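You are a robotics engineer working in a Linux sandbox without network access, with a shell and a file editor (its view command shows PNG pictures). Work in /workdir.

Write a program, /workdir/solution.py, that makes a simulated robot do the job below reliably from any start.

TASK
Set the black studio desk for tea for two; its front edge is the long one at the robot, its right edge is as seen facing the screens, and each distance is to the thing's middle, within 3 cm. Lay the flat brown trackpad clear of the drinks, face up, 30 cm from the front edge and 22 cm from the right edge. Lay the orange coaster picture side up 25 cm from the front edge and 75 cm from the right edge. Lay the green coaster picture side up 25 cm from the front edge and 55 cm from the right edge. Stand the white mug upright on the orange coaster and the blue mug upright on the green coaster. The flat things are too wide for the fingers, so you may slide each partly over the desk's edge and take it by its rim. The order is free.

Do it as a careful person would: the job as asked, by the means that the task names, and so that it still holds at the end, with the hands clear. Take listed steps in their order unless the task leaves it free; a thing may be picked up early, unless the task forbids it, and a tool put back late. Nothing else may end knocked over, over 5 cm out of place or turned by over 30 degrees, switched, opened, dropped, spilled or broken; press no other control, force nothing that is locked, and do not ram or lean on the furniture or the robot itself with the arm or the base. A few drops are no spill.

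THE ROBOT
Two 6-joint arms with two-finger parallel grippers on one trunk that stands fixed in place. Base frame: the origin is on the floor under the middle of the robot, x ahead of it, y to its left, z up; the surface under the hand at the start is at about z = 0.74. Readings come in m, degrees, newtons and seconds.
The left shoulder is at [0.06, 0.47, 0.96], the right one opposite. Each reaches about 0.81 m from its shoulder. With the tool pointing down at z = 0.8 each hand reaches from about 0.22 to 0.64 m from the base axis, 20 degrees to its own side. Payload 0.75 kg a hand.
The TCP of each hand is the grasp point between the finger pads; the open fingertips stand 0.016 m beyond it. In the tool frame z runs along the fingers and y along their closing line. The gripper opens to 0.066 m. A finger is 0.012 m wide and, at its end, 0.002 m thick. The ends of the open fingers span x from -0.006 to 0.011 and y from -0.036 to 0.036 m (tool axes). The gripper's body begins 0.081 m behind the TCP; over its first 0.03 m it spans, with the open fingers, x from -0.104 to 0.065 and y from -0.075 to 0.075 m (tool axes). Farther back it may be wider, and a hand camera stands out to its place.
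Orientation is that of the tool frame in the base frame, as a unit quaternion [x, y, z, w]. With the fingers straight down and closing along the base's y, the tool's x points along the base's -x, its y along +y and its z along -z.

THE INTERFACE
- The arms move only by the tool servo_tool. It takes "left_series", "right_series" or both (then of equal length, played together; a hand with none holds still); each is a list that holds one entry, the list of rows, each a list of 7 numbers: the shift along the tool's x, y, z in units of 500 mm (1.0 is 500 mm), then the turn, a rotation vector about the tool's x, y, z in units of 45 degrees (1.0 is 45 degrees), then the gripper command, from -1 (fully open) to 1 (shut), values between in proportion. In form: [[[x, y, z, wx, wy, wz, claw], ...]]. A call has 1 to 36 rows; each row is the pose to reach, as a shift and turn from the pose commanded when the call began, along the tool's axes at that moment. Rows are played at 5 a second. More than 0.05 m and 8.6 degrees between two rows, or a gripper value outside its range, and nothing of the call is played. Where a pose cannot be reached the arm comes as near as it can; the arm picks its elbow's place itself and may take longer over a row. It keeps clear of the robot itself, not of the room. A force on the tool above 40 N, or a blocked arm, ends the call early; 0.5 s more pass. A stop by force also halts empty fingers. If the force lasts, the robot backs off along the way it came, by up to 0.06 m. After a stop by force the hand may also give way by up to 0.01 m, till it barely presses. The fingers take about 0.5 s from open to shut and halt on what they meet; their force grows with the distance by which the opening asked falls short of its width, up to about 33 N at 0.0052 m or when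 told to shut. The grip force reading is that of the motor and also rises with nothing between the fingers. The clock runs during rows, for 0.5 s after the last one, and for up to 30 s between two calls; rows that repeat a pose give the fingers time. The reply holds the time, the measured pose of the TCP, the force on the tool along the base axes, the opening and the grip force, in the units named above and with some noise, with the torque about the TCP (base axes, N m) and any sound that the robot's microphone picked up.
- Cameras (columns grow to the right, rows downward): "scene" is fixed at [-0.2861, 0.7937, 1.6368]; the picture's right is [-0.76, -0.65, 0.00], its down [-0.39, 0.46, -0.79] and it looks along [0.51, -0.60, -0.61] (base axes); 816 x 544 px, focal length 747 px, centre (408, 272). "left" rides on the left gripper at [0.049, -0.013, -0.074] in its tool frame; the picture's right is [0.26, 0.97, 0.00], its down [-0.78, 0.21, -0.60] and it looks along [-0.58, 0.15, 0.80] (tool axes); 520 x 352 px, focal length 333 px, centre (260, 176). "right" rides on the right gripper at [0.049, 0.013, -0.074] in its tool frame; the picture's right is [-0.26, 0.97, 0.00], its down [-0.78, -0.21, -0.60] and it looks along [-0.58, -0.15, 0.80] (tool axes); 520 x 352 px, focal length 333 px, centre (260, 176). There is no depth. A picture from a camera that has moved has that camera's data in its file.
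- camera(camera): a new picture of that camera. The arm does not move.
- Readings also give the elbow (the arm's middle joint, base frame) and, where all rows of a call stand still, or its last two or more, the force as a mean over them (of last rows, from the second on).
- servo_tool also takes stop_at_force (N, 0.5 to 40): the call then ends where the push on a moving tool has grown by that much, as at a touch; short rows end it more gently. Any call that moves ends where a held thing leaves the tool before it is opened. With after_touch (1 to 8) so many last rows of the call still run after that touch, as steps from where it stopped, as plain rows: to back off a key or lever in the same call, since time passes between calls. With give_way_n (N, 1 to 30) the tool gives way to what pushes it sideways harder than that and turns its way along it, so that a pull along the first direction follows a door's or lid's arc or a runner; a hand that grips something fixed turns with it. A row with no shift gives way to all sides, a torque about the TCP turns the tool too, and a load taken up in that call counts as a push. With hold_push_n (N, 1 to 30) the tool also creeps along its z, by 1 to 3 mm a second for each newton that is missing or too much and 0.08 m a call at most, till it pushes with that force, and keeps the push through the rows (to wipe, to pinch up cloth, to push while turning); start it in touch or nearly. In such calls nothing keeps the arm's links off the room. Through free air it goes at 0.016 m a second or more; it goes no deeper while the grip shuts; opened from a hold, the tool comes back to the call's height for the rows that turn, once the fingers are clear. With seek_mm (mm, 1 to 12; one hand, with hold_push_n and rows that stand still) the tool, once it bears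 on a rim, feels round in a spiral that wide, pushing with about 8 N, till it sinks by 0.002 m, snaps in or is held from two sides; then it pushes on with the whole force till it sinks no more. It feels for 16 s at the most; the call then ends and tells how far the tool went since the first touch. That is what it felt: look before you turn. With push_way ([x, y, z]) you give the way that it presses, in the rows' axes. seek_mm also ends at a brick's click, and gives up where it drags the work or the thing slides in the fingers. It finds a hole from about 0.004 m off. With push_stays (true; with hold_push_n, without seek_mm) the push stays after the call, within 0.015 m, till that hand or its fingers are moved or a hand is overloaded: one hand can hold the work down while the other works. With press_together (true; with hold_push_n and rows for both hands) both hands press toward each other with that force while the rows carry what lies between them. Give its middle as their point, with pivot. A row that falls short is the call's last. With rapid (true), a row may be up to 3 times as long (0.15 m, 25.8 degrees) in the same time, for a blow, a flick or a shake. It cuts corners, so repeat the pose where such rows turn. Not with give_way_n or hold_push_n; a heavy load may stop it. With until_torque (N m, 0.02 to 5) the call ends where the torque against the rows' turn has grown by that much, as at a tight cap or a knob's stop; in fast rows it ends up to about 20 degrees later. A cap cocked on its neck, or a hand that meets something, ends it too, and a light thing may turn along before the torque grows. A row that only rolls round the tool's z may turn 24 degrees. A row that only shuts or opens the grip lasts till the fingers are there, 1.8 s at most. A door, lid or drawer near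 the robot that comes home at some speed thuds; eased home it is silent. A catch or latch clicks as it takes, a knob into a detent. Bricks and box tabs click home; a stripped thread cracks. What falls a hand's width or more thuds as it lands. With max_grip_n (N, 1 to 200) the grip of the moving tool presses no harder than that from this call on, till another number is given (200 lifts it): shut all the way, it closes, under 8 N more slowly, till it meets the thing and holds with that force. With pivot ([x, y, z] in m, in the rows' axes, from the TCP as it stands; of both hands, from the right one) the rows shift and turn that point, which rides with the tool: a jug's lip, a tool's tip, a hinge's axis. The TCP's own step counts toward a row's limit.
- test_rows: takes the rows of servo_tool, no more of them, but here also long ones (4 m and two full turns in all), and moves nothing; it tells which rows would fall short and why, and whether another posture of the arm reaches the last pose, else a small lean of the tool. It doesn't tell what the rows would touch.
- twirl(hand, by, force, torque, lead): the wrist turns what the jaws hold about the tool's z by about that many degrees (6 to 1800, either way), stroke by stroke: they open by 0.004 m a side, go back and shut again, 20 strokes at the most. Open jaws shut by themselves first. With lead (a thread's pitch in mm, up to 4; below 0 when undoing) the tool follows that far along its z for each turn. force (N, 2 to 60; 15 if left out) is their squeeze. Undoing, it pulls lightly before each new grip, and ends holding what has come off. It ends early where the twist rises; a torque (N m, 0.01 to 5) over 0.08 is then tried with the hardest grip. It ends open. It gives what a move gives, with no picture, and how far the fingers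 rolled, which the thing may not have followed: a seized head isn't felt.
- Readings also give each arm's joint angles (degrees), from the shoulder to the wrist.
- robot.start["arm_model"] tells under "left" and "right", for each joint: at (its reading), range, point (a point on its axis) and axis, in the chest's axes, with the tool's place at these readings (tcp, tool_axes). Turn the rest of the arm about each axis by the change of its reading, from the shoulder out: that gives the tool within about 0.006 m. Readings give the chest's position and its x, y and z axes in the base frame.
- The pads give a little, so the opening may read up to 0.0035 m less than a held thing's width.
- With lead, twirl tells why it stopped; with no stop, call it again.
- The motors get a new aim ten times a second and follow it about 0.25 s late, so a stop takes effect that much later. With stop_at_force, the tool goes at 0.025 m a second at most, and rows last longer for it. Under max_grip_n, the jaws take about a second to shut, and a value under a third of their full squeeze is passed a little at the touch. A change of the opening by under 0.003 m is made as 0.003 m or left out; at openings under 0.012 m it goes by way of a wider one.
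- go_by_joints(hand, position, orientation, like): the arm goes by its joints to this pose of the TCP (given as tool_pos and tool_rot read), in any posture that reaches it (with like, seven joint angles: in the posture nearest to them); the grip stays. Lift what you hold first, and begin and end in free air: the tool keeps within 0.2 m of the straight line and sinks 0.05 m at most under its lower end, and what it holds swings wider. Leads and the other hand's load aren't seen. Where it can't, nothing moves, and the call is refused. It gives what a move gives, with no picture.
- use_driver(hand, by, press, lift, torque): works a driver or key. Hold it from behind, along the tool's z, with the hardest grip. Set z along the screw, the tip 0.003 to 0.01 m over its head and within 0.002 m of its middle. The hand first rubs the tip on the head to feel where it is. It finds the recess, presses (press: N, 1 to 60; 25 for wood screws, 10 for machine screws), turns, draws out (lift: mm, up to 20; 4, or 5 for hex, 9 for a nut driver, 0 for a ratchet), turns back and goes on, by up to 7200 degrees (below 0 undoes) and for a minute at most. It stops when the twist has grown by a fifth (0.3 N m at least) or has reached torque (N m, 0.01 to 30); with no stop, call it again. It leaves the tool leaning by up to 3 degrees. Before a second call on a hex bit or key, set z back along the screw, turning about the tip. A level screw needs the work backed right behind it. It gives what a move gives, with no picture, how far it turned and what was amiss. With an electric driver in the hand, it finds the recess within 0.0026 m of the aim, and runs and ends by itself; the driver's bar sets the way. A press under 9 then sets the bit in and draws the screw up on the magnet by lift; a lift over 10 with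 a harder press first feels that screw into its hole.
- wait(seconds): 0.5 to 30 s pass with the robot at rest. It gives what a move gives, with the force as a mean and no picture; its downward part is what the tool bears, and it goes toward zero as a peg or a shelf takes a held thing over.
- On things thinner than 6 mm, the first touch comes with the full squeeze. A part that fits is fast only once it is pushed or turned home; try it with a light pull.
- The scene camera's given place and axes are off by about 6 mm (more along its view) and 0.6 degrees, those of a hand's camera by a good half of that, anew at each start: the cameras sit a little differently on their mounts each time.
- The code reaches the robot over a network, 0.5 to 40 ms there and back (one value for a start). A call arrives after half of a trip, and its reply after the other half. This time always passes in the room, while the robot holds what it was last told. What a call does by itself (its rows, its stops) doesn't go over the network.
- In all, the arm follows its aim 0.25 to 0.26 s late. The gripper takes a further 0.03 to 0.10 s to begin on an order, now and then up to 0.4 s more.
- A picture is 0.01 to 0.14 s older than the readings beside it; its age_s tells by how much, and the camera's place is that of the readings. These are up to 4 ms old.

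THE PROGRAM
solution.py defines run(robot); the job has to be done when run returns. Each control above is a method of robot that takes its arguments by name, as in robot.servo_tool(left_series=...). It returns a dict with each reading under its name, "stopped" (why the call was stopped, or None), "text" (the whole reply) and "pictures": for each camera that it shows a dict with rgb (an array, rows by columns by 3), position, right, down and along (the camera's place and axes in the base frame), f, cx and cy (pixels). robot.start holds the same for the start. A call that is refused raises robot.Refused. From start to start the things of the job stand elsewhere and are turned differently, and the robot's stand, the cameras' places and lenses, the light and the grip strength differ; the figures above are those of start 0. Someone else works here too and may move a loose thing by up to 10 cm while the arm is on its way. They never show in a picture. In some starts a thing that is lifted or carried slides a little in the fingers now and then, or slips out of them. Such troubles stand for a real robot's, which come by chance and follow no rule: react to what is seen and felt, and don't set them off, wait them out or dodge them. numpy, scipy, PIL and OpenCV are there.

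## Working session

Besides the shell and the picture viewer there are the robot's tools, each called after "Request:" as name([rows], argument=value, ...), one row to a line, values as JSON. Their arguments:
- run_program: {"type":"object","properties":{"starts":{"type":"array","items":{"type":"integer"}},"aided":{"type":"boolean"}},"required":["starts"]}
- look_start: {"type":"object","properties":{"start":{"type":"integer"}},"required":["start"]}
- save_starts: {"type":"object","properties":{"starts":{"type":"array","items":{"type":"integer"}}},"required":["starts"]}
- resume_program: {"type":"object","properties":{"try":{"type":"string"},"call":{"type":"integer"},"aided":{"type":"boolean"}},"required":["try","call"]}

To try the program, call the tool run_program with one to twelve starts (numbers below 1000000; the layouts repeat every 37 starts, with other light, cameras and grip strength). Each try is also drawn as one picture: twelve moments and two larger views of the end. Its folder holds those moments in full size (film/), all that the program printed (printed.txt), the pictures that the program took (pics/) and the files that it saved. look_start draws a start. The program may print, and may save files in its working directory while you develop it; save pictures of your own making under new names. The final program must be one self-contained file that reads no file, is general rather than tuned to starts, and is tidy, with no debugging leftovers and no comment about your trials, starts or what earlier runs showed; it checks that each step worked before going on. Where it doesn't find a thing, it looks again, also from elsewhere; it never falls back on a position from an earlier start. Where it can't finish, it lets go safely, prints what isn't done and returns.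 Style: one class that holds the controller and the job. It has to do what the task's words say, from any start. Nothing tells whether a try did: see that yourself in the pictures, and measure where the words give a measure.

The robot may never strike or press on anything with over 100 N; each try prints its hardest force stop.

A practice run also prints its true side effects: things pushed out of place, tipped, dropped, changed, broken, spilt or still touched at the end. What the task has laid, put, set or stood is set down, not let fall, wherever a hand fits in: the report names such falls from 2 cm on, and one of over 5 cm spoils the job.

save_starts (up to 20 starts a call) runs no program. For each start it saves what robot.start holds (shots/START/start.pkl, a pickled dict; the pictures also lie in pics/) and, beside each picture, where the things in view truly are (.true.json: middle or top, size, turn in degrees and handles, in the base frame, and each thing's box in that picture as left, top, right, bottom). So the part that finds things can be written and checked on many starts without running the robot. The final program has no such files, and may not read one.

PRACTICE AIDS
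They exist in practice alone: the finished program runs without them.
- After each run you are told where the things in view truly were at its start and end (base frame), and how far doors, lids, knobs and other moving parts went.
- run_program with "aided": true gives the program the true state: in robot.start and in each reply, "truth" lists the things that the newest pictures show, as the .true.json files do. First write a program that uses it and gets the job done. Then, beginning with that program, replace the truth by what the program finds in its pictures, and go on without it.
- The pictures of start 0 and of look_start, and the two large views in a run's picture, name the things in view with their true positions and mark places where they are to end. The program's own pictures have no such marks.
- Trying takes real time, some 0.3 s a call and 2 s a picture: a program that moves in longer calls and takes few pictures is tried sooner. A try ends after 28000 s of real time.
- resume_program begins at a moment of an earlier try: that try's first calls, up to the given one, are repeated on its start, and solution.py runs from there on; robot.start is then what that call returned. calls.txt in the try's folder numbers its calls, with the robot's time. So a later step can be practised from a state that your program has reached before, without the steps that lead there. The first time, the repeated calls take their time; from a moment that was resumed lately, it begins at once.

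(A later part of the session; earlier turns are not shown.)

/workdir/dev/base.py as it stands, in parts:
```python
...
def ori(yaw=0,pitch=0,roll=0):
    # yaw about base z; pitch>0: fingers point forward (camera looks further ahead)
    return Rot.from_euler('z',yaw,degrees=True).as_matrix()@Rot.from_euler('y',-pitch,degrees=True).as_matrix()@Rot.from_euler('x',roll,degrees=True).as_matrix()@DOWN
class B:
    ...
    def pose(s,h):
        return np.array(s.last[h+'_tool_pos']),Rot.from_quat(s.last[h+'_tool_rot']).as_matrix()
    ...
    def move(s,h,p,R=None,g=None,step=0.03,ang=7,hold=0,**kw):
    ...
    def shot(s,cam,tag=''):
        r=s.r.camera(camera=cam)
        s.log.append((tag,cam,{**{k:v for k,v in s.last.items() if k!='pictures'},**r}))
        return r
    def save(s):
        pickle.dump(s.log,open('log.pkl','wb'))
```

View /workdir/dev/mosaic.png

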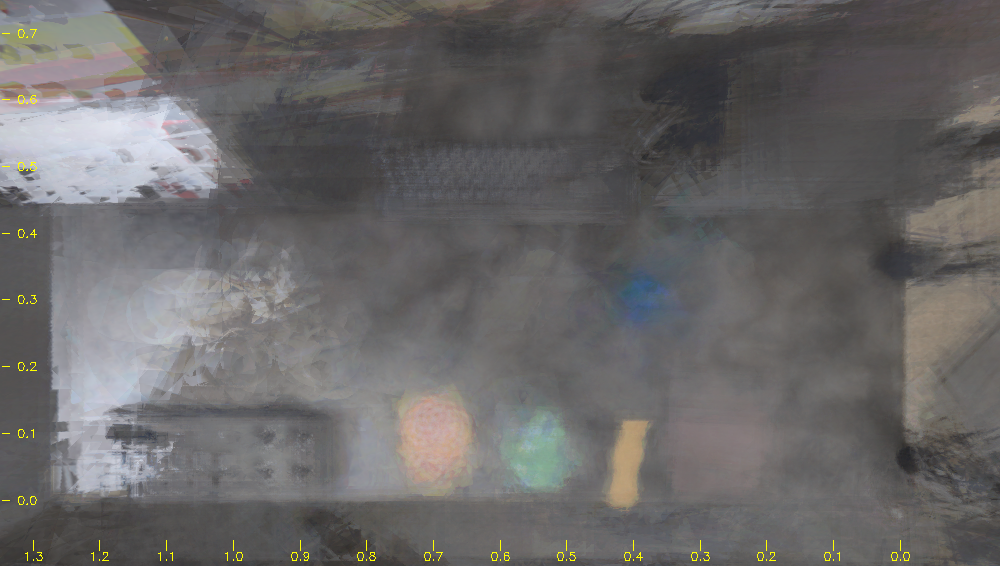

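```bash
cd /workdir; ls runs/004_start0 runs/004_start0/pics | head -40; head -32 runs/004_start0/printed.txt | cut -c1-400; cat > dev/sheet.py <<'E'
import sys,pickle,numpy as np
from PIL import Image, ImageDraw
def sheet(ims,tags,out,cols=3,size=(520,352),gamma=1):
    W=Image.new('RGB',(size[0]*cols,size[1]*((len(ims)+cols-1)//cols)))
    for i,(a,t) in enumerate(zip(ims,tags)):
        if gamma!=1: a=(255*(a/255.)**gamma).astype('u1')
        im=Image.fromarray(a).resize(size); ImageDraw.Draw(im).text((4,4),str(t),fill=(255,255,0)); W.paste(im,(size[0]*(i%cols),size[1]*(i//cols)))
    W.save(out)
if __name__=='__main__':
    L=pickle.load(open(sys.argv[1]+'/log.pkl','rb'))
    idx=[int(a) for a in sys.argv[2:]] or range(len(L))
    sheet([L[i][2]['pictures'][L[i][1]]['rgb'] for i in idx],[f'{i} {L[i][0]} {L[i][1]}' for i in idx],'dev/v.png')
E
python3 dev/sheet.py runs/004_start0
```

```text
runs/004_start0:
calls.txt
film
film.png
log.pkl
pics
printed.txt
solution.py

runs/004_start0/pics:
000_left.json
000_left.png
000_right.json
000_right.png
000_scene.json
000_scene.png
002_right.json
002_right.png
004_right.json
004_right.png
007_right.json
007_right.png
009_right.json
009_right.png
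010_scene.json
010_scene.png
012_right.json
012_right.png
014_left.json
014_left.png
017_left.json
017_left.png
019_left.json
019_left.png
/workdir/runs/004_start0 ['.link', 'solution.py', 'printed.txt', 'pics'] True
['Refused', 'start']
 right t 1.8 cmd [ 0.33 -0.2   1.05] err [ 0.8  4.4 -9.7] [-0.8  0.7  0. ] F [5.3, 5.2, -3.6] w 0.066 0.0 q [45.4, 5.8, 0.0, 86.6, -0.1, 88.7, 45.4] None []
clock: 1.8
left_tool_pos: [0.3938, 0.1406, 0.9714]
left_tool_rot: [0.001, 1.0, 0.004, -0.004]
left_wrist_force: [5.1, -5.5, 3.1]
left_mean force: [5.65, -5.62, 3.57]
left_wrist_torque: [0.33, 0.23, 0.02]
left_grip_width: 0.066
left_finger_force: 0.1
left_joint angles: [44.6, 23.5, 0.0, 74.2, 0.0, 83.1, 44.4]
left_elbow: [0.184, 0.3479, 1.211]
right_tool_pos: [0.3308, -0.1956, 1.0403]
right_tool_rot: [0.0, 1.0, -0.007, -0.006]
right_wrist_force: [5.3, 5.2, -3.6]
right_mean force: [5.84, 5.13, -3.02]
right_wrist_torque: [0.3, -0.16, 0.01]
right_grip_width: 0.066
right_finger_force: 0.0
right_joint angles: [45.4, 5.8, 0.0, 86.6, -0.1, 88.7, 45.4]
right_elbow: [0.123, -0.4061, 1.2521]
right joints allow a turn about the tool's z of: [130.0, -220.0]
chest position: [0.0002, -0.0, 0.9599]
chest axes: [[1.0, 0.0, 0.0], [0.0, 1.0, 0.0], [0.0, 0.0, 1.0]]
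dict_keys(['stopped', 'text', 'clock', 'left_tool_pos', 'left_tool_rot', 'left_wrist_force', 'left_mean force', 'left_wrist_torque', 'left_grip_width', 'left_finger_force', 'left_joint angles', 'left_elbow', 'right_tool_pos', 'right_tool_rot', 'right_wrist_force', 'right_mean force', 'right_wrist_torque', 'right_grip_width', 'right_finger_force', 'right_joint angles', 'right_elbow', "right joints 
taken
dict_keys(['stopped', 'text', 'taken', 'truth', 'pictures'])
 right t 3.6 cmd [ 0.33 -0.2   1.05] err [-2.  -0.2  2.6] [ 0.1 -0.4  0.1] F [-14.4, -9.5, -7.1] w 0.0 25.3 q [37.5, 16.6, 0.0, 72.7, 15.7, 109.9, 40.3] None []
 right t 7.3 cmd [ 0.35 -0.2   1.05] err [ 1.6  0.7 -6.2] [-0.6  0.9  0.2] F [10.7, 9.5, 2.4] w 0.0 25.6 q [42.8, 8.2, 0.0, 82.8, 0.2, 90.1, 132.7] None []
 right t 9.1 cmd [ 0.35 -0.3   1.  ] err [ 0.3  1.9 -1.3] [-0.1  0.6  0.2] F [12.0, 8.1, 3.1] w 0.0 26.0 q [30.5, -2.5, 0.0, 104.8, 0.2, 78.3, 120.3] None []
 right t 10.8 cmd [ 0.35 -0.3   1.  ] err [ 0.1  0.4 -3. ] [0.1 0.6 0.1] F [12.6, 6.1, 2.6] w 0.066 0.1 q [22.0, -6.5, 0.0, 111.0, 15.1, 71.0, 107.6] None []
```

View /workdir/dev/v.png

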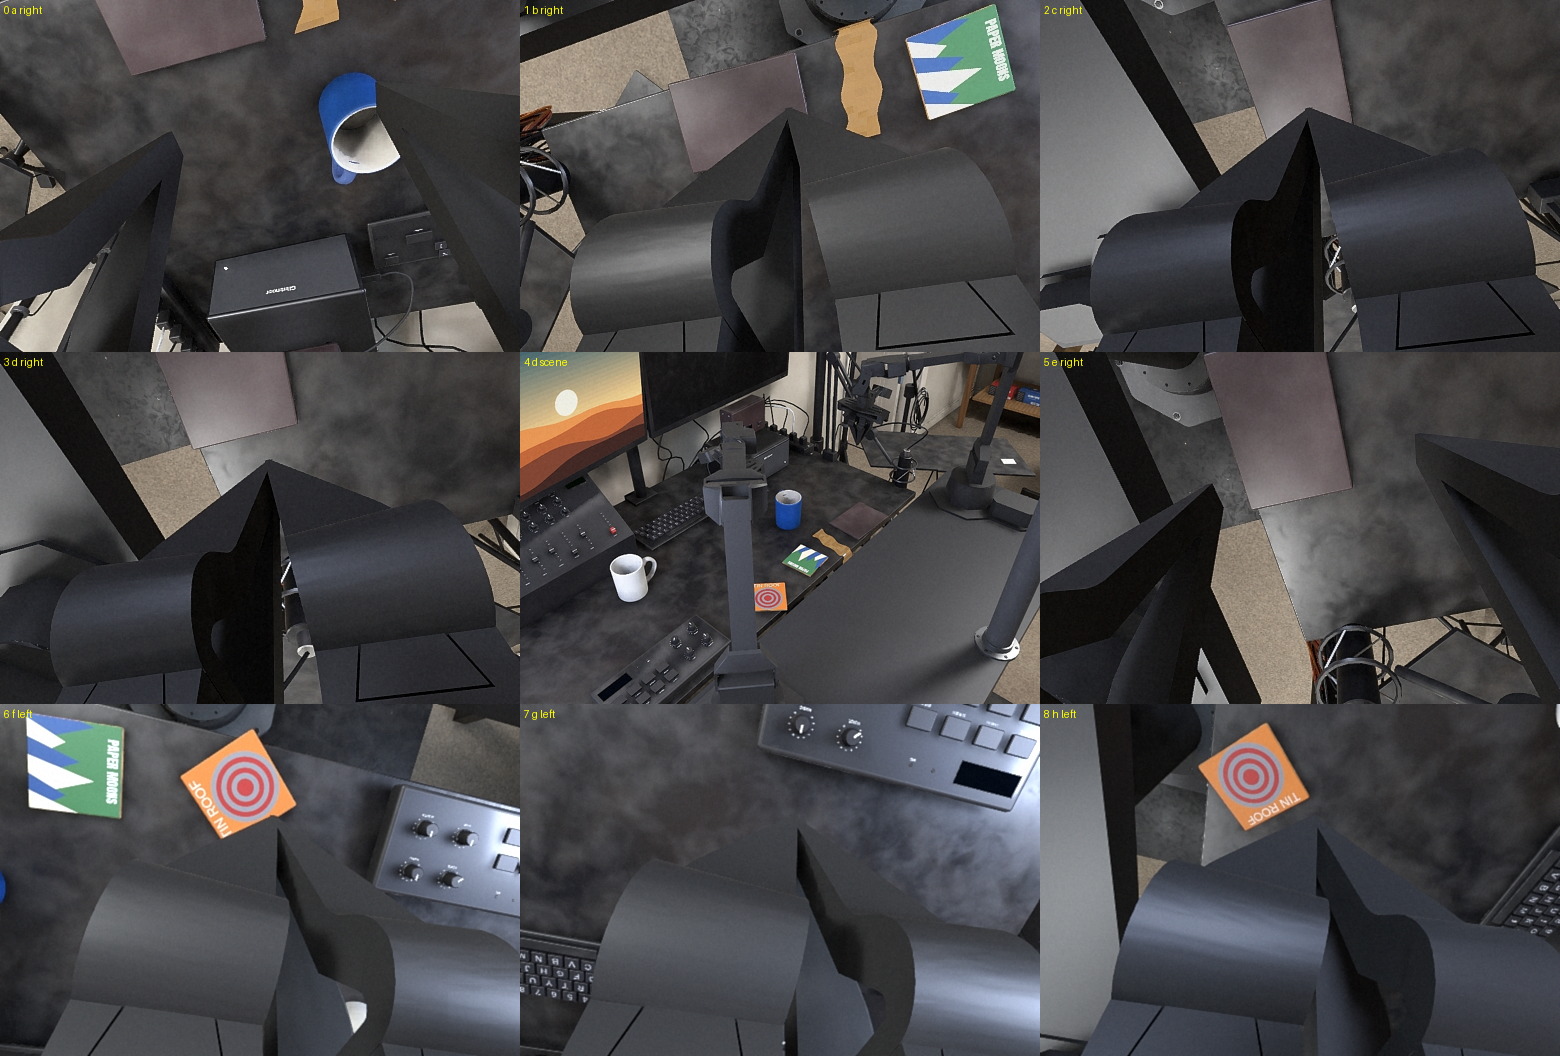

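```bash
cd /workdir; cat > dev/tri.py <<'E'
import pickle, json, numpy as np
def ray(s,u,v):
    p=pickle.load(open(f'shots/{s}/start.pkl','rb'))['pictures']['scene']
    t=[x for x in json.load(open(f'shots/{s}/pics/000_scene.true.json'))['things'] if 'desk' in x['name']][0]['top']
    o=np.array([t[0]-0.355,t[1]-0.64,0])
    d=p['along']+p['right']*(u-p['cx'])/p['f']+p['down']*(v-p['cy'])/p['f']
    return p['position']-o,d/np.linalg.norm(d)
def tri(name,obs):
    A=0;b=0;R=[ray(*o) for o in obs]
    for c,d in R: M=np.eye(3)-np.outer(d,d);A=A+M;b=b+M@c
    x=np.linalg.solve(A,b); print(name,x.round(3),[round(float(np.linalg.norm(np.cross(x-c,d))),3) for c,d in R])
tri('pop',[(7,224,220),(4,430,170),(35,344,472),(30,800,385)])
tri('pop neck',[(7,184,285),(4,315,320),(12,85,125),(23,150,80)])
tri('mic top',[(7,135,437),(13,53,425),(0,606,155),(3,285,82),(12,92,485),(21,254,80)])
tri('boom knee',[(3,232,85),(19,246,77),(21,198,92),(10,628,105)])
tri('boom clamp',[(3,177,155),(19,181,158),(9,214,138),(18,315,120)])
tri('monitor lower R of left',[(0,198,132),(5,234,148),(10,222,82)])
tri('monitor lower R of right',[(0,422,38),(5,451,82),(31,468,52)])
tri('computer top front left',[(2,213,224),(9,200,218),(11,225,163),(18,254,197)])
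tri('platform corner L',[(1,475,37),(6,389,120),(16,341,118),(12,518,112)])
tri('platform corner R',[(1,136,497),(13,45,357),(8,2,468)])
tri('mixer front top R',[(0,176,278),(2,258,422),(11,177,352),(18,178,372)])
E
python3 dev/tri.py
```

```text
pop [0.284 0.054 1.3  ] [0.016, 0.002, 0.023, 0.012]
pop neck [0.254 0.021 1.243] [0.012, 0.008, 0.011, 0.03]
mic top [ 0.056 -0.008  0.867] [0.005, 0.011, 0.002, 0.014, 0.008, 0.01]
boom knee [0.186 0.024 0.906] [0.008, 0.008, 0.013, 0.003]
boom clamp [0.352 0.127 0.821] [0.003, 0.006, 0.002, 0.002]
monitor lower R of left [0.569 0.644 1.013] [0.009, 0.005, 0.006]
monitor lower R of right [0.546 0.035 1.016] [0.01, 0.012, 0.006]
computer top front left [0.426 0.381 0.799] [0.014, 0.012, 0.002, 0.013]
platform corner L [-0.1    1.21   0.823] [0.046, 0.027, 0.016, 0.041]
platform corner R [-0.106 -0.045  0.808] [0.024, 0.031, 0.055]
mixer front top R [0.427 0.832 0.845] [0.003, 0.004, 0.001, 0.006]
```

```bash
cd /workdir; cat > dev/e2.py <<'E'
def truth(b):
    r=b.r.camera(camera='scene'); T=r['truth']; T=T['things'] if isinstance(T,dict) else T
    return [t for t in T if t['name'] in('trackpad','printed coaster','mug')]
def run(robot):
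    b=B(robot); T=truth(b)
    print([(t['name'],t['centre']) for t in T])
    pad=np.array([t['centre'] for t in T if t['name']=='trackpad'][0]); cs=sorted([t['centre'] for t in T if 'coaster' in t['name']],key=lambda c:c[1]); gr,og=np.array(cs)
    def view(h,tgt,yaw,pitch,d,tag):
        R=ori(yaw,pitch); sg=-1 if h=='left' else 1
        cam=np.array([0.049,0.013*sg,-0.074]); al=np.array([-0.58,-0.15*sg,0.80]); dn=np.array([-0.78,-0.21*sg,-0.6]); ray=al-0.25*dn; ray/=np.linalg.norm(ray)
        p=tgt-R@(ray*d+cam); p[2]=max(p[2],0.87)
        b.move(h,p,R,hold=1); b.shot(h,tag)
    b.move('right',[0.3,-0.3,1.0],ori(0))
    m=(gr+og)/2
    for yaw,pitch,d in[(0,0,.35),(0,-15,.35),(0,-30,.35),(0,-20,.25),(0,-20,.42),(30,-20,.35),(-30,-20,.35),(-60,-20,.35),(-90,-10,.35),(0,-20,.35)]:
        view('left',m,yaw,pitch,d,f'{yaw},{pitch},{d}')
    b.move('left',[0.3,0.3,1.0],ori(0))
    m=(gr+pad)/2
    for yaw,pitch,d in[(0,-10,.4),(0,-30,.4),(0,-20,.33),(0,-20,.45),(30,-20,.4),(60,-20,.4),(-30,-20,.4),(-60,-20,.4),(0,-20,.4)]:
        view('right',m,yaw,pitch,d,f'{yaw},{pitch},{d}')
    b.move('right',[pad[0],pad[1],0.9],ori(0))
    print('DRAG')
    b.move('left',[og[0],og[1],0.83],ori(0),hold=1); b.shot('left','above')
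    b.move('left',[og[0],og[1],0.785],ori(0),g=0,hold=1); b.shot('left','above')
    r=b.move('left',[og[0],og[1],0.75],step=0.005,stop_at_force=8); print(r['text'][:200]); b.shot('left','touch')
    r=b.move('left',b.cmd['left'][0],hold=4,hold_push_n=6); print(r['text'][-300:])
    r=b.move('left',b.cmd['left'][0]+[0.1,0.02,0],step=0.01,hold_push_n=6); b.shot('left','dragged');print([(t['name'],t['centre'],t['yaw']) for t in truth(b)])
    b.cmd['left']=b.pose('left'); b.move('left',b.cmd['left'][0]+[0,0,0.1])
    b.move('right',[pad[0],pad[1],0.785],ori(0),g=0,hold=1); b.shot('right','above')
    for z in (0.775,0.77,0.765,0.76,0.755,0.75,0.745): b.move('right',[pad[0],pad[1],z],hold=1)
    for k in range(4): b.move('right',b.cmd['right'][0]+[0.05,-0.01,0],step=0.01);print([(t['name'],t['centre'],t['yaw']) for t in truth(b) if t['name']=='trackpad'])
    b.shot('right','dragged')
    b.move('right',b.cmd['right'][0]+[0,0,0.1])
    b.save()
E
cat dev/base.py dev/e2.py > solution.py
```

```text
(no output)
```

Request:
run_program(starts=[1,8], aided=true)

```text
start 1: the program ran to its end; ended at 72 s after 72 calls; force stops 1, the hardest at 40 N; side effects: none; picture: runs/005_start1/film.png
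truly, at the start (base frame, m): trackpad middle [0.372, -0.27, 0.744], turned -93.0 degrees; studio desk top top [0.605, 0.09, 0.74], turned -90.0 degrees; printed coaster middle [0.361, 0.151, 0.743], turned -61.0 degrees; printed coaster middle [0.321, -0.001, 0.743], turned 38.0 degrees; mug middle [0.538, 0.476, 0.787], turned -89.0 degrees; mug middle [0.551, -0.165, 0.787], turned 98.0 degrees; stream music knob middle [0.352, 0.36, 0.779], turned to 135.0 degrees (shut 0.0, open 270.0); stream alerts knob middle [0.302, 0.36, 0.779], turned to 135.0 degrees (shut 0.0, open 270.0); stream voice knob middle [0.352, 0.41, 0.779], turned to 0.0 degrees (shut 0.0, open 270.0); stream game knob middle [0.302, 0.41, 0.779], turned to 135.0 degrees (shut 0.0, open 270.0); stream break button middle [0.32, 0.472, 0.773], slid to -0.0 (shut 0.0, open 0.003); stream outro button middle [0.289, 0.472, 0.773], slid to -0.0 (shut 0.0, open 0.003); stream controller middle [0.322, 0.465, 0.755], turned -90.0 degrees; mixer main fader middle [0.71, 0.315, 0.85], slid to -0.0 (shut 0.0, open 0.06); stream screen button middle [0.32, 0.508, 0.773], slid to -0.0 (shut 0.0, open 0.003); stream camera button middle [0.32, 0.544, 0.773], slid to -0.0 (shut 0.0, open 0.003)
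truly, at the end (base frame, m): trackpad middle [0.549, -0.357, 0.744], turned -122.0 degrees; studio desk top top [0.605, 0.09, 0.74], turned -90.0 degrees; printed coaster middle [0.461, 0.172, 0.743], turned -61.0 degrees; printed coaster middle [0.321, -0.001, 0.743], turned 38.0 degrees; mug middle [0.538, 0.476, 0.787], turned -89.0 degrees; mug middle [0.551, -0.165, 0.787], turned 98.0 degrees; computer middle [0.785, -0.28, 0.797], turned -90.0 degrees; backup drive plug middle [0.75, -0.148, 0.79], turned 82.0 degrees; backup drive middle [0.825, -0.305, 0.912], turned -87.0 degrees; stream alerts knob middle [0.302, 0.36, 0.779], turned to 135.0 degrees (shut 0.0, open 270.0); space bar middle [0.69, 0.1, 0.753], slid to -0.0 (shut 0.0, open 0.003); typing key c middle [0.711, 0.154, 0.753], slid to -0.0 (shut 0.0, open 0.002); typing key x middle [0.711, 0.175, 0.753], slid to -0.0 (shut 0.0, open 0.002); backup drive lead middle [0.794, -0.135, 0.832]; typing key v middle [0.711, 0.132, 0.753], slid to -0.0 (shut 0.0, open 0.002); typing key z middle [0.711, 0.197, 0.753], slid to -0.0 (shut 0.0, open 0.002)
truly, parts that move: stream music knob turns from 0 (shut) to 270 (open) degrees: 135 at the start, 135 to 135 on the way, 135 at the end; stream alerts knob turns from 0 (shut) to 270 (open) degrees: 135 at the start, 135 to 135 on the way, 135 at the end; stream voice knob turns from 0 (shut) to 270 (open) degrees: 0 at the start, 0 to 0 on the way, 0 at the end; stream game knob turns from 0 (shut) to 270 (open) degrees: 135 at the start, 135 to 135 on the way, 135 at the end; stream break button slides from 0 (shut) to 3 (open) mm: -0 at the start, -0 to -0 on the way, -0 at the end; stream outro button slides from 0 (shut) to 3 (open) mm: -0 at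 the start, -0 to -0 on the way, -0 at the end; mixer main fader slides from 0 (shut) to 60 (open) mm: -0 at the start, -0 to -0 on the way, -0 at the end; stream screen button slides from 0 (shut) to 3 (open) mm: -0 at the start, -0 to -0 on the way, -0 at the end
eft t 55.0 cmd [0.456  0.1659 0.8627] err [ -1.4   5.3 -28.4] [1.9 2.2 0.3] F [-2.0, 0.8, -8.9] w 0.0331 0.1 q [39.0, 34.7, 0.0, 83.1, -5.2, 59.7, 41.4] None []
 right t 56.5 cmd [ 0.372 -0.27   0.785] err [29.2  9.6  2.2] [ 1.8 -7.  -0.5] F [-2.3, 0.7, 5.3] w 0.0331 0.2 q [32.7, 24.1, 0.0, 114.2, -3.9, 35.0, 36.2] None []
 right t 57.5 cmd [ 0.372 -0.27   0.775] err [29.3  9.4  1.5] [ 1.6 -6.8 -0.6] F [-3.1, -2.2, 6.3] w 0.0331 0.0 q [32.7, 25.7, 0.0, 114.2, -4.1, 33.5, 36.5] None []
 right t 58.4 cmd [ 0.372 -0.27   0.77 ] err [29.8  9.7  2.9] [ 1.7 -6.9 -0.6] F [-3.4, -1.5, 6.1] w 0.0331 0.1 q [32.7, 26.3, 0.0, 114.2, -4.2, 32.9, 36.6] None []
 right t 59.3 cmd [ 0.372 -0.27   0.765] err [29.8  9.6  3.2] [ 1.7 -6.9 -0.6] F [-3.5, -2.8, 5.9] w 0.0331 0.1 q [32.7, 27.0, 0.0, 114.1, -4.2, 32.2, 36.6] None []
 right t 60.3 cmd [ 0.372 -0.27   0.76 ] err [30.   9.8  6.6] [ 1.7 -6.9 -0.6] F [-8.9, -7.5, 13.5] w 0.0326 0.0 q [32.7, 27.3, 0.0, 114.1, -4.3, 31.9, 36.7] None []
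 right t 61.2 cmd [ 0.372 -0.27   0.755] err [31.6 10.5 11.3] [ 1.9 -7.3 -0.5] F [-14.3, -7.6, 20.9] w 0.0324 0.1 q [32.6, 27.4, 0.0, 114.1, -4.3, 31.4, 36.7] None []
 right t 62.1 cmd [ 0.372 -0.27   0.75 ] err [34.4 12.5 16.2] [ 2.4 -7.8 -0.6] F [-16.1, -9.6, 26.1] w 0.0324 0.0 q [32.6, 27.6, 0.0, 113.8, -4.4, 30.8, 36.7] None []
 right t 63.1 cmd [ 0.372 -0.27   0.745] err [37.  13.7 21. ] [ 2.6 -8.3 -0.5] F [-18.1, -9.8, 33.8] w 0.0324 0.0 q [32.6, 27.8, 0.0, 113.5, -4.4, 30.4, 36.7] None []
 right t 64.8 cmd [ 0.422 -0.28   0.745] err [32.6 18.3 21.3] [ 2.8 -8.1 -0.1] F [-18.9, -4.3, 20.5] w 0.0334 1.0 q [28.5, 32.3, 0.0, 104.3, -2.6, 35.0, 30.5] None []
[('trackpad', [0.465, -0.322, 0.744], -95.0)]
 right t 66.6 cmd [ 0.472 -0.29   0.745] err [29.9 13.4 21.6] [ 2.3 -7.6 -0.2] F [-17.6, -4.4, 12.3] w 0.0331 0.7 q [24.1, 37.5, 0.0, 93.7, -1.5, 41.1, 25.3] None []
[('trackpad', [0.502, -0.339, 0.744], -102.0)]
 right t 68.3 cmd [ 0.522 -0.3    0.745] err [28.2 10.7 21.5] [ 1.9 -6.9 -0.3] F [-20.0, -6.3, 7.7] w 0.0331 0.7 q [20.5, 43.8, 0.0, 80.8, -0.8, 48.3, 21.3] None []
[('trackpad', [0.532, -0.352, 0.744], -114.0)]
 right t 70.1 cmd [ 0.572 -0.31   0.745] err [26.7  8.4 22.6] [ 1.6 -6.5 -0.6] F [-23.8, -6.7, 2.9] w 0.0331 0.1 q [17.5, 51.7, 0.0, 64.7, -0.5, 56.9, 18.3] None []
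[('trackpad', [0.549, -0.357, 0.744], -122.0)]
 right t 71.5 cmd [ 0.572 -0.31   0.845] err [14.   3.6  1.5] [ 1.  -4.8 -0.6] F [8.6, 3.6, -4.9] w 0.0331 0.0 q [17.4, 43.1, 0.0, 64.9, -0.5, 67.1, 18.1] None []

start 8: the program ran to its end; ended at 71 s after 72 calls; force stops 2, the hardest at 40 N; side effects: none; picture: runs/005_start8/film.png
truly, at the start (base frame, m): trackpad middle [0.376, -0.207, 0.744], turned -93.0 degrees; studio desk top top [0.655, 0.14, 0.74], turned -90.0 degrees; printed coaster middle [0.425, 0.196, 0.743], turned 151.0 degrees; printed coaster middle [0.445, 0.051, 0.743], turned 16.0 degrees; mug middle [0.607, 0.412, 0.787], turned 26.0 degrees; mug middle [0.574, -0.097, 0.787], turned -169.0 degrees; stream music knob middle [0.402, 0.41, 0.779], turned to 135.0 degrees (shut 0.0, open 270.0); stream alerts knob middle [0.352, 0.41, 0.779], turned to 135.0 degrees (shut 0.0, open 270.0); stream voice knob middle [0.402, 0.46, 0.779], turned to 0.0 degrees (shut 0.0, open 270.0); stream game knob middle [0.352, 0.46, 0.779], turned to 135.0 degrees (shut 0.0, open 270.0); stream break button middle [0.37, 0.522, 0.773], slid to -0.0 (shut 0.0, open 0.003); stream controller middle [0.372, 0.515, 0.755], turned -90.0 degrees; stream screen button middle [0.37, 0.558, 0.773], slid to -0.0 (shut 0.0, open 0.003); space bar middle [0.74, 0.15, 0.753], slid to -0.0 (shut 0.0, open 0.003); typing key v middle [0.761, 0.183, 0.753], slid to -0.0 (shut 0.0, open 0.002); typing key c middle [0.761, 0.204, 0.753], slid to -0.0 (shut 0.0, open 0.002)
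truly, at the end (base frame, m): trackpad middle [0.399, -0.202, 0.744], turned -94.0 degrees; studio desk top top [0.655, 0.14, 0.74], turned -90.0 degrees; printed coaster middle [0.525, 0.215, 0.743], turned 152.0 degrees; printed coaster middle [0.445, 0.051, 0.743], turned 16.0 degrees; mug middle [0.607, 0.412, 0.787], turned 26.0 degrees; mug middle [0.574, -0.097, 0.787], turned -169.0 degrees; space bar middle [0.74, 0.15, 0.753], slid to -0.0 (shut 0.0, open 0.003); typing key x middle [0.761, 0.226, 0.753], slid to -0.0 (shut 0.0, open 0.002); typing key c middle [0.761, 0.204, 0.753], slid to -0.0 (shut 0.0, open 0.002); typing key z middle [0.761, 0.247, 0.753], slid to -0.0 (shut 0.0, open 0.002); typing key v middle [0.761, 0.183, 0.753], slid to -0.0 (shut 0.0, open 0.002); typing key b middle [0.761, 0.161, 0.753], slid to -0.0 (shut 0.0, open 0.002); typing key n middle [0.761, 0.14, 0.753], slid to -0.0 (shut 0.0, open 0.002); stream alerts knob middle [0.352, 0.41, 0.779], turned to 135.0 degrees (shut 0.0, open 270.0); typing key m middle [0.761, 0.118, 0.753], slid to -0.0 (shut 0.0, open 0.002); typing key d middle [0.781, 0.21, 0.753], slid to -0.0 (shut 0.0, open 0.002)
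truly, parts that move: stream music knob turns from 0 (shut) to 270 (open) degrees: 135 at the start, 135 to 135 on the way, 135 at the end; stream alerts knob turns from 0 (shut) to 270 (open) degrees: 135 at the start, 135 to 135 on the way, 135 at the end; stream voice knob turns from 0 (shut) to 270 (open) degrees: 0 at the start, 0 to 0 on the way, 0 at the end; stream game knob turns from 0 (shut) to 270 (open) degrees: 135 at the start, 135 to 135 on the way, 135 at the end; stream break button slides from 0 (shut) to 3 (open) mm: -0 at the start, -0 to -0 on the way, -0 at the end; stream screen button slides from 0 (shut) to 3 (open) mm: -0 at the start, -0 to -0 on the way, -0 at the end; space bar slides from 0 (shut) to 3 (open) mm: -0 at the start, -0 to -0 on the way, -0 at the end; typing key v slides from 0 (shut) to 2 (open) mm: -0 at the start, -0 to -0 on the way, -0 at the end
.7] [  0.6 -20.4   0.2] F [-13.3, -9.6, 24.5] w 0.0335 1.1 q [47.7, 25.9, 0.0, 120.4, -38.2, 24.0, 81.3] None []
 right t 57.6 cmd [ 0.376 -0.207  0.77 ] err [-7.9 -0.3 -2.6] [  0.8 -20.8   0.1] F [-18.1, -12.2, 32.0] w 0.0335 2.3 q [47.6, 26.0, 0.0, 120.2, -38.9, 23.7, 82.0] None []
 right t 58.4 cmd [ 0.371  -0.2069  0.7676] err [0. 0. 0.] [  0.8 -21.2   0.1] F [5.5, 2.4, -0.1] w 0.0331 0.3 q [47.4, 26.2, 0.0, 119.9, -39.7, 23.7, 82.6] stopped in row 2 (right hand): the force on the tool passed its limit at 40 N (the readings are from after the stop); the commanded pose is now the measured one []
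 right t 59.3 cmd [ 0.376 -0.207  0.76 ] err [-2.2  0.6  7.6] [  0.9 -21.3  -0. ] F [-13.9, -10.2, 11.8] w 0.0335 1.4 q [47.2, 26.4, 0.0, 119.5, -39.6, 23.6, 82.3] None []
 right t 60.3 cmd [ 0.376 -0.207  0.755] err [ 0.4  1.1 12.5] [  0.9 -21.6  -0. ] F [-17.1, -11.8, 23.0] w 0.0339 1.9 q [47.1, 26.7, 0.0, 119.1, -40.2, 23.6, 82.7] None []
 right t 61.2 cmd [ 0.376 -0.207  0.75 ] err [ 3.7  1.9 17.6] [  1.2 -22.   -0. ] F [-18.2, -12.8, 29.6] w 0.0339 3.1 q [46.8, 26.9, 0.0, 118.8, -41.0, 23.3, 83.1] None []
 right t 62.1 cmd [ 0.3809 -0.2058  0.7678] err [0. 0. 0.] [  0.9 -22.3  -0. ] F [-0.5, -1.9, 2.8] w 0.0331 0.1 q [46.8, 27.0, 0.0, 118.7, -41.5, 23.5, 83.6] stopped in row 2 (right hand): the force on the tool passed its limit at 40 N (the readings are from after the stop); the commanded pose is now the measured one []
 right t 63.8 cmd [ 0.4309 -0.2158  0.7678] err [-9.1 -0.6 17. ] [  1.  -21.9   0.2] F [-8.5, -6.5, 0.6] w 0.0331 0.0 q [41.1, 26.9, 0.0, 113.2, -32.0, 25.9, 68.1] None []
[('trackpad', [0.399, -0.202, 0.744], -94.0)]
 right t 65.6 cmd [ 0.4809 -0.2258  0.7678] err [-10.8   0.5  39.3] [  1.4 -22.3   0.1] F [-12.0, -7.8, 3.6] w 0.0331 0.0 q [35.6, 27.9, 0.0, 105.3, -23.8, 29.9, 54.5] None []
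[('trackpad', [0.399, -0.202, 0.744], -94.0)]
 right t 67.4 cmd [ 0.5309 -0.2358  0.7678] err [-14.3   0.7  57. ] [  1.4 -22.1   0.1] F [-15.7, -8.0, 2.3] w 0.0331 0.1 q [31.1, 30.6, 0.0, 95.7, -17.7, 35.1, 43.8] None []
[('trackpad', [0.399, -0.202, 0.744], -94.0)]
 right t 69.1 cmd [ 0.5809 -0.2458  0.7678] err [-18.1   1.7  76.5] [  1.4 -22.    0.1] F [-16.8, -7.3, 0.4] w 0.0331 0.0 q [27.3, 34.4, 0.0, 84.4, -13.2, 41.7, 35.6] None []
[('trackpad', [0.399, -0.202, 0.744], -94.0)]
 right t 70.5 cmd [ 0.5809 -0.2458  0.8678] err [-51.6  -2.9  51.6] [  0.7 -21.1  -0.2] F [16.7, 7.6, -2.5] w 0.0331 0.1 q [28.9, 23.3, 0.0, 87.4, -12.1, 51.1, 35.1] None []
```

```bash
cd /workdir; sed -n 1,48p runs/005_start1/printed.txt | cut -c1-260 | grep -v '^left_\|^right_\|^chest' | sed 's/None \[\]//'; echo; sed -n 12,24p runs/005_start8/printed.txt | cut -c1-300| sed 's/None \[\]//'; sed -n 40,44p runs/005_start8/calls.txt | cut -c1-400
```

```text
[('trackpad', [0.372, -0.27, 0.744]), ('printed coaster', [0.361, 0.151, 0.743]), ('printed coaster', [0.321, -0.001, 0.743]), ('mug', [0.538, 0.476, 0.787]), ('mug', [0.551, -0.165, 0.787])]
 right t 2.0 cmd [ 0.3 -0.3  1. ] err [ 2.   4.1 -1.2] [0.  0.3 0.1] F [11.2, 8.5, 4.7] w 0.066 0.2 q [35.6, -9.9, 0.0, 112.9, 0.2, 77.4, 35.4] 
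 left t 4.2 cmd [0.2591 0.0549 0.9919] err [-1.4  2.4  1.7] [0.5 0.1 0.1] F [-7.6, 17.1, -5.3] w 0.066 0.0 q [64.4, 20.3, 0.0, 74.9, 0.0, 85.1, 64.5] 
 left t 5.5 cmd [0.3263 0.0549 1.0046] err [-2.3  0.2  1.1] [-0.  -0.5 -0.1] F [-17.3, 21.3, -8.7] w 0.066 0.1 q [52.9, 35.3, 0.0, 49.2, 11.9, 104.1, 54.8] 
 left t 6.5 cmd [0.3946 0.0549 0.9995] err [-33.7  -1.1   5.8] [-0.4 -8.  -0.1] F [-6.8, 6.1, 0.7] w 0.066 0.1 q [47.9, 55.1, 0.0, 13.8, 20.0, 124.4, 57.1] 
 left t 8.2 cmd [0.3528 0.0643 0.9054] err [-21.6   3.8 -15.6] [ 1.4 -6.1  0.1] F [16.6, -18.3, -1.0] w 0.066 0.1 q [51.8, 36.9, 0.0, 68.7, 10.2, 84.3, 50.2] 
 left t 10.2 cmd [0.3467 0.0482 1.0745] err [-43.1   2.2  -1.7] [-0.2 -7.6  0.2] F [-16.9, 25.0, -14.8] w 0.066 0.0 q [55.6, 36.0, 0.0, 34.5, 11.6, 116.0, 60.2] 
 left t 12.0 cmd [0.3582 0.0617 1.0049] err [-33.8  -1.  -14.9] [ 1.2 -6.4 -0.7] F [16.3, -20.0, 3.6] w 0.066 0.1 q [51.4, 26.3, 0.0, 67.3, 14.1, 86.7, 79.5] 
 left t 14.5 cmd [0.338  0.0535 1.0049] err [-33.8   1.7  -3.8] [-0.  -7.7  0.5] F [-15.4, 24.8, -9.0] w 0.066 0.1 q [58.2, 37.4, 0.0, 46.2, 3.4, 109.9, 30.1] 
 left t 16.3 cmd [0.3277 0.0578 1.0049] err [-32.3  -0.1  -2.4] [-0.4 -7.6  0.4] F [-4.0, 9.3, 0.2] w 0.066 0.1 q [62.5, 38.0, 0.0, 45.5, -5.7, 112.6, 2.6] 
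 left t 18.1 cmd [0.3209 0.1124 1.0024] err [-33.6  -0.6 -15.8] [ 1.2 -7.   0.3] F [9.6, -18.8, 3.1] w 0.066 0.1 q [62.9, 18.1, 0.0, 80.7, -11.3, 88.2, -25.2] 
 left t 21.4 cmd [0.3492 0.0549 1.0049] err [-34.5   0.8  -0.6] [ 0.2 -7.3 -0.4] F [-15.0, 19.7, -7.9] w 0.066 0.0 q [54.3, 32.7, 0.0, 53.8, 10.4, 101.1, 55.2] 
 left t 23.8 cmd [0.3 0.3 1. ] err [-31.9  -3.8 -13.1] [ 0.2 -6.7 -0.1] F [8.7, -10.1, 3.7] w 0.066 0.1 q [43.3, -17.9, 0.0, 123.0, -4.9, 70.2, 44.7] 
 right t 25.9 cmd [ 0.2987 -0.1106  1.0515] err [ 0.9 -3.6  2.1] [ 0.2 -0.4  0.2] F [-12.5, -17.0, -9.9] w 0.066 0.0 q [52.4, 17.8, 0.0, 67.7, 7.9, 100.0, 53.2] 
 right t 27.5 cmd [ 0.3768 -0.1041  1.0456] err [0. 0. 0.] [ 1.4 -7.  -0.7] F [20.4, 19.0, 9.9] w 0.066 0.0 q [42.4, 43.4, 0.0, 28.6, 19.6, 122.8, 51.2] stopped in row 4 (right hand): the force on the tool passed its limit at 40 N (the readings are from after 
 right t 28.9 cmd [ 0.3554 -0.1173  0.9855] err [ 8.1  1.2 -5.1] [ 0.9 -6.4 -0.9] F [18.7, 18.1, 4.9] w 0.066 0.0 q [45.0, 28.6, 0.0, 65.3, 10.3, 94.9, 45.8] 
 right t 30.4 cmd [ 0.3511 -0.1059  1.1049] err [-9.8 -8.6  5.3] [ 2.  -7.9 -0.8] F [-19.0, -20.4, -17.1] w 0.066 0.1 q [47.1, 28.7, 0.0, 39.7, 11.7, 117.9, 52.4] 
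 right t 32.2 cmd [ 0.3396 -0.1107  1.0551] err [-1.9 -2.6  5.3] [ 2.1 -8.  -1. ] F [7.7, 8.8, 9.6] w 0.066 0.0 q [51.0, 29.8, 0.0, 47.8, 2.8, 114.5, 23.2] 
 right t 34.0 cmd [ 0.3282 -0.1175  1.0551] err [-1.1  0.  -8. ] [ 0.4 -7.4 -0.7] F [16.1, 24.7, 10.1] w 0.066 0.1 q [55.9, 29.3, 0.0, 51.9, -7.3, 114.3, -4.5] 
 right t 37.3 cmd [ 0.3645 -0.1172  1.0551] err [-1.3 -0.8 -5.4] [ 0.8 -6.8 -0.2] F [18.8, 16.9, 8.1] w 0.066 0.0 q [42.8, 21.3, 0.0, 64.0, 15.2, 95.0, 73.5] 
 right t 39.1 cmd [ 0.3713 -0.1286  1.0551] err [-1.5  0.4 -2.2] [ 1.1 -7.  -0.2] F [16.3, 14.2, 6.9] w 0.066 0.0 q [41.0, 12.9, 0.0, 76.6, 16.1, 81.0, 98.9] 
 right t 41.7 cmd [ 0.3529 -0.1106  1.0551] err [-3.  -2.8  6.2] [ 1.8 -8.1 -1.1] F [-17.3, -18.0, -10.7] w 0.066 0.1 q [46.5, 26.4, 0.0, 53.2, 10.6, 107.0, 49.8] 
 right t 43.8 cmd [ 0.372 -0.27   0.9  ] err [13.9  5.5 -0.6] [ 1.6 -6.5 -0.6] F [13.4, 9.1, -2.0] w 0.066 0.0 q [33.5, 8.6, 0.0, 111.4, -2.9, 53.8, 35.6] 
DRAG
 left t 46.2 cmd [0.361 0.151 0.83 ] err [-14.7   1.3  -4. ] [ 0.5 -6.5 -0.1] F [-8.7, 12.2, 2.7] w 0.066 0.0 q [50.4, 24.2, 0.0, 103.7, -7.0, 48.5, 54.7] 
 left t 47.3 cmd [0.361 0.151 0.785] err [-9.2 -0.9 -2.5] [ 0.6 -6.7 -0.2] F [-9.1, 10.1, 5.1] w 0.0331 0.0 q [50.2, 30.3, 0.0, 103.5, -8.0, 42.6, 55.6] 
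 left t 49.3 cmd [0.355  0.15   0.7633] err [0. 0. 0.] [ 0.6 -6.8 -0.1] F [-3.0, 4.9, 0.1] w 0.0331 0.1 q [49.8, 33.2, 0.0, 103.2, -8.6, 40.0, 56.0] stopped in row 7 (left hand): the force on the tool changed by as much as was asked; the commanded pose now lie
clock: 49.3
 left t 50.8 cmd [0.355  0.15   0.7633] err [ 1.2 -1.4 -0.6] [ 0.1 -7.1 -0.2] F [-9.7, 10.0, 15.0] w 0.0331 0.4 q [49.8, 33.3, 0.0, 103.1, -8.6, 39.5, 56.0] 
angles: [33.4, 8.4, 0.0, 111.9, -2.9, 53.4, 35.6]
left joints allow a turn about the tool's z of: [230.0, -120.0]
stops so far: 1, the hardest at 40 N
 left t 53.6 cmd [0.455  0.17   0.7633] err [ 1.  -4.1 -0.6] [-0.1 -7.1 -0.2] F [-15.2, 10.3, 8.3] w 0.0331 0.1 q [39.3, 41.5, 0.0, 86.6, -6.1, 46.6, 43.0] 
[('trackpad', [0.372, -0.27, 0.744], -93.0), ('printed coaster', [0.464, 0.167, 0.743], -61.0), ('printed coaster', [0.321, -0.001, 0.743], 38.0), ('mug', [0.538, 0.476, 0.787], -89.0), ('mug', [0.551, -0.165, 0.787], 98.0)]
 left t 55.0 cmd [0.456  0.1659 0.8627] err [ -1.4   5.3 -28.4] [1.9 2.2 0.3] F [-2.0, 0.8, -8.9] w 0.0331 0.1 q [39.0, 34.7, 0.0, 83.1, -5.2, 59.7, 41.4] 
 right t 56.5 cmd [ 0.372 -0.27   0.785] err [29.2  9.6  2.2] [ 1.8 -7.  -0.5] F [-2.3, 0.7, 5.3] w 0.0331 0.2 q [32.7, 24.1, 0.0, 114.2, -3.9, 35.0, 36.2] 
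 right t 57.5 cmd [ 0.372 -0.27   0.775] err [29.3  9.4  1.5] [ 1.6 -6.8 -0.6] F [-3.1, -2.2, 6.3] w 0.0331 0.0 q [32.7, 25.7, 0.0, 114.2, -4.1, 33.5, 36.5] 
 right t 58.4 cmd [ 0.372 -0.27   0.77 ] err [29.8  9.7  2.9] [ 1.7 -6.9 -0.6] F [-3.4, -1.5, 6.1] w 0.0331 0.1 q [32.7, 26.3, 0.0, 114.2, -4.2, 32.9, 36.6] 
 right t 59.3 cmd [ 0.372 -0.27   0.765] err [29.8  9.6  3.2] [ 1.7 -6.9 -0.6] F [-3.5, -2.8, 5.9] w 0.0331 0.1 q [32.7, 27.0, 0.0, 114.1, -4.2, 32.2, 36.6] 

 left t 20.5 cmd [0.4432 0.1034 1.0049] err [-66.9   0.9  -4.8] [  0.1 -14.3  -0.5] F [-15.8, 16.8, -6.4] w 0.0659 0.1 q [47.5, 29.0, 0.0, 60.0, 4.1, 95.1, 47.2] 
 left t 22.9 cmd [0.3 0.3 1. ] err [-56.3  -0.7 -42.5] [  0.3 -13.8  -0. ] F [8.0, -8.8, 2.9] w 0.0659 0.1 q [51.6, -22.7, 0.0, 133.9, -12.5, 61.0, 56.9] 
 right t 25.4 cmd [ 0.3627 -0.0531  1.0515] err [-0.4 -5.5  3.7] [ 0.2 -0.6 -0. ] F [-7.8, -11.3, -3.6] w 0.0659 0.0 q [50.8, 47.6, 0.0, 15.9, 8.8, 122.1, 55.1] 
 right t 26.1 cmd [ 0.4709 -0.0531  1.0493] err [-108.3   -5.     8.1] [  0.6 -20.9  -0.1] F [2.2, 1.1, 4.2] w 0.0659 0.1 q [50.8, 47.7, 0.0, 15.3, 8.8, 122.1, 55.1] 
 right t 27.7 cmd [ 0.4194 -0.0598  0.9855] err [-83.4  -4.6 -23.8] [ -1.2 -19.2  -0. ] F [13.1, 19.7, 3.7] w 0.0659 0.0 q [55.8, 29.0, 0.0, 67.2, 0.0, 85.3, 55.9] 
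 right t 29.3 cmd [ 0.4151 -0.0484  1.1049] err [-123.5   -4.4  -31.6] [ -1.1 -19.5   0.2] F [-2.0, -7.0, -10.4] w 0.0659 0.1 q [61.0, 27.4, 0.0, 48.3, -0.1, 105.6, 60.9] 
 right t 31.1 cmd [ 0.4036 -0.0532  1.0551] err [-106.1   -6.   -14.7] [  0.6 -20.7  -0.7] F [2.5, 3.9, 6.7] w 0.0659 0.0 q [62.9, 29.9, 0.0, 51.2, -7.2, 105.7, 33.6] 
 right t 32.8 cmd [ 0.3922 -0.06    1.0551] err [-105.4   -4.9  -20.9] [  0.3 -20.5  -0.5] F [1.4, 2.8, 4.1] w 0.0659 0.0 q [67.3, 30.5, 0.0, 52.9, -16.2, 108.1, 7.4] 
 right t 36.2 cmd [ 0.4285 -0.0597  1.0551] err [-107.8   -2.2  -22.9] [ -1.  -19.5   0.4] F [11.6, 18.9, 5.7] w 0.0659 0.0 q [56.1, 19.3, 0.0, 69.6, 3.4, 82.8, 83.9] 
 right t 37.9 cmd [ 0.4353 -0.0711  1.0551] err [-109.1   -2.5  -19.6] [ -0.8 -19.5   0.5] F [10.4, 16.5, 5.4] w 0.0659 0.0 q [55.2, 10.8, 0.0, 82.8, 2.3, 67.8, 111.3] 
 right t 40.5 cmd [ 0.4169 -0.0531  1.0551] err [-107.6   -7.8  -15.4] [  0.1 -20.2  -0.4] F [-11.7, -18.9, -9.5] w 0.0659 0.1 q [58.7, 24.9, 0.0, 58.9, -0.1, 96.0, 59.0] 
 right t 42.6 cmd [ 0.376 -0.207  0.9  ] err [-52.3  -3.7 -26.5] [ -0.3 -19.3   0. ] F [8.8, 12.1, -3.7] w 0.0659 0.1 q [52.8, 6.7, 0.0, 122.4, -23.6, 41.7, 69.1] 
DRAG
40 40.5 s servo_tool
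41 40.5 s camera
42 42.6 s servo_tool
43 45.0 s servo_tool
44 45.0 s camera
```

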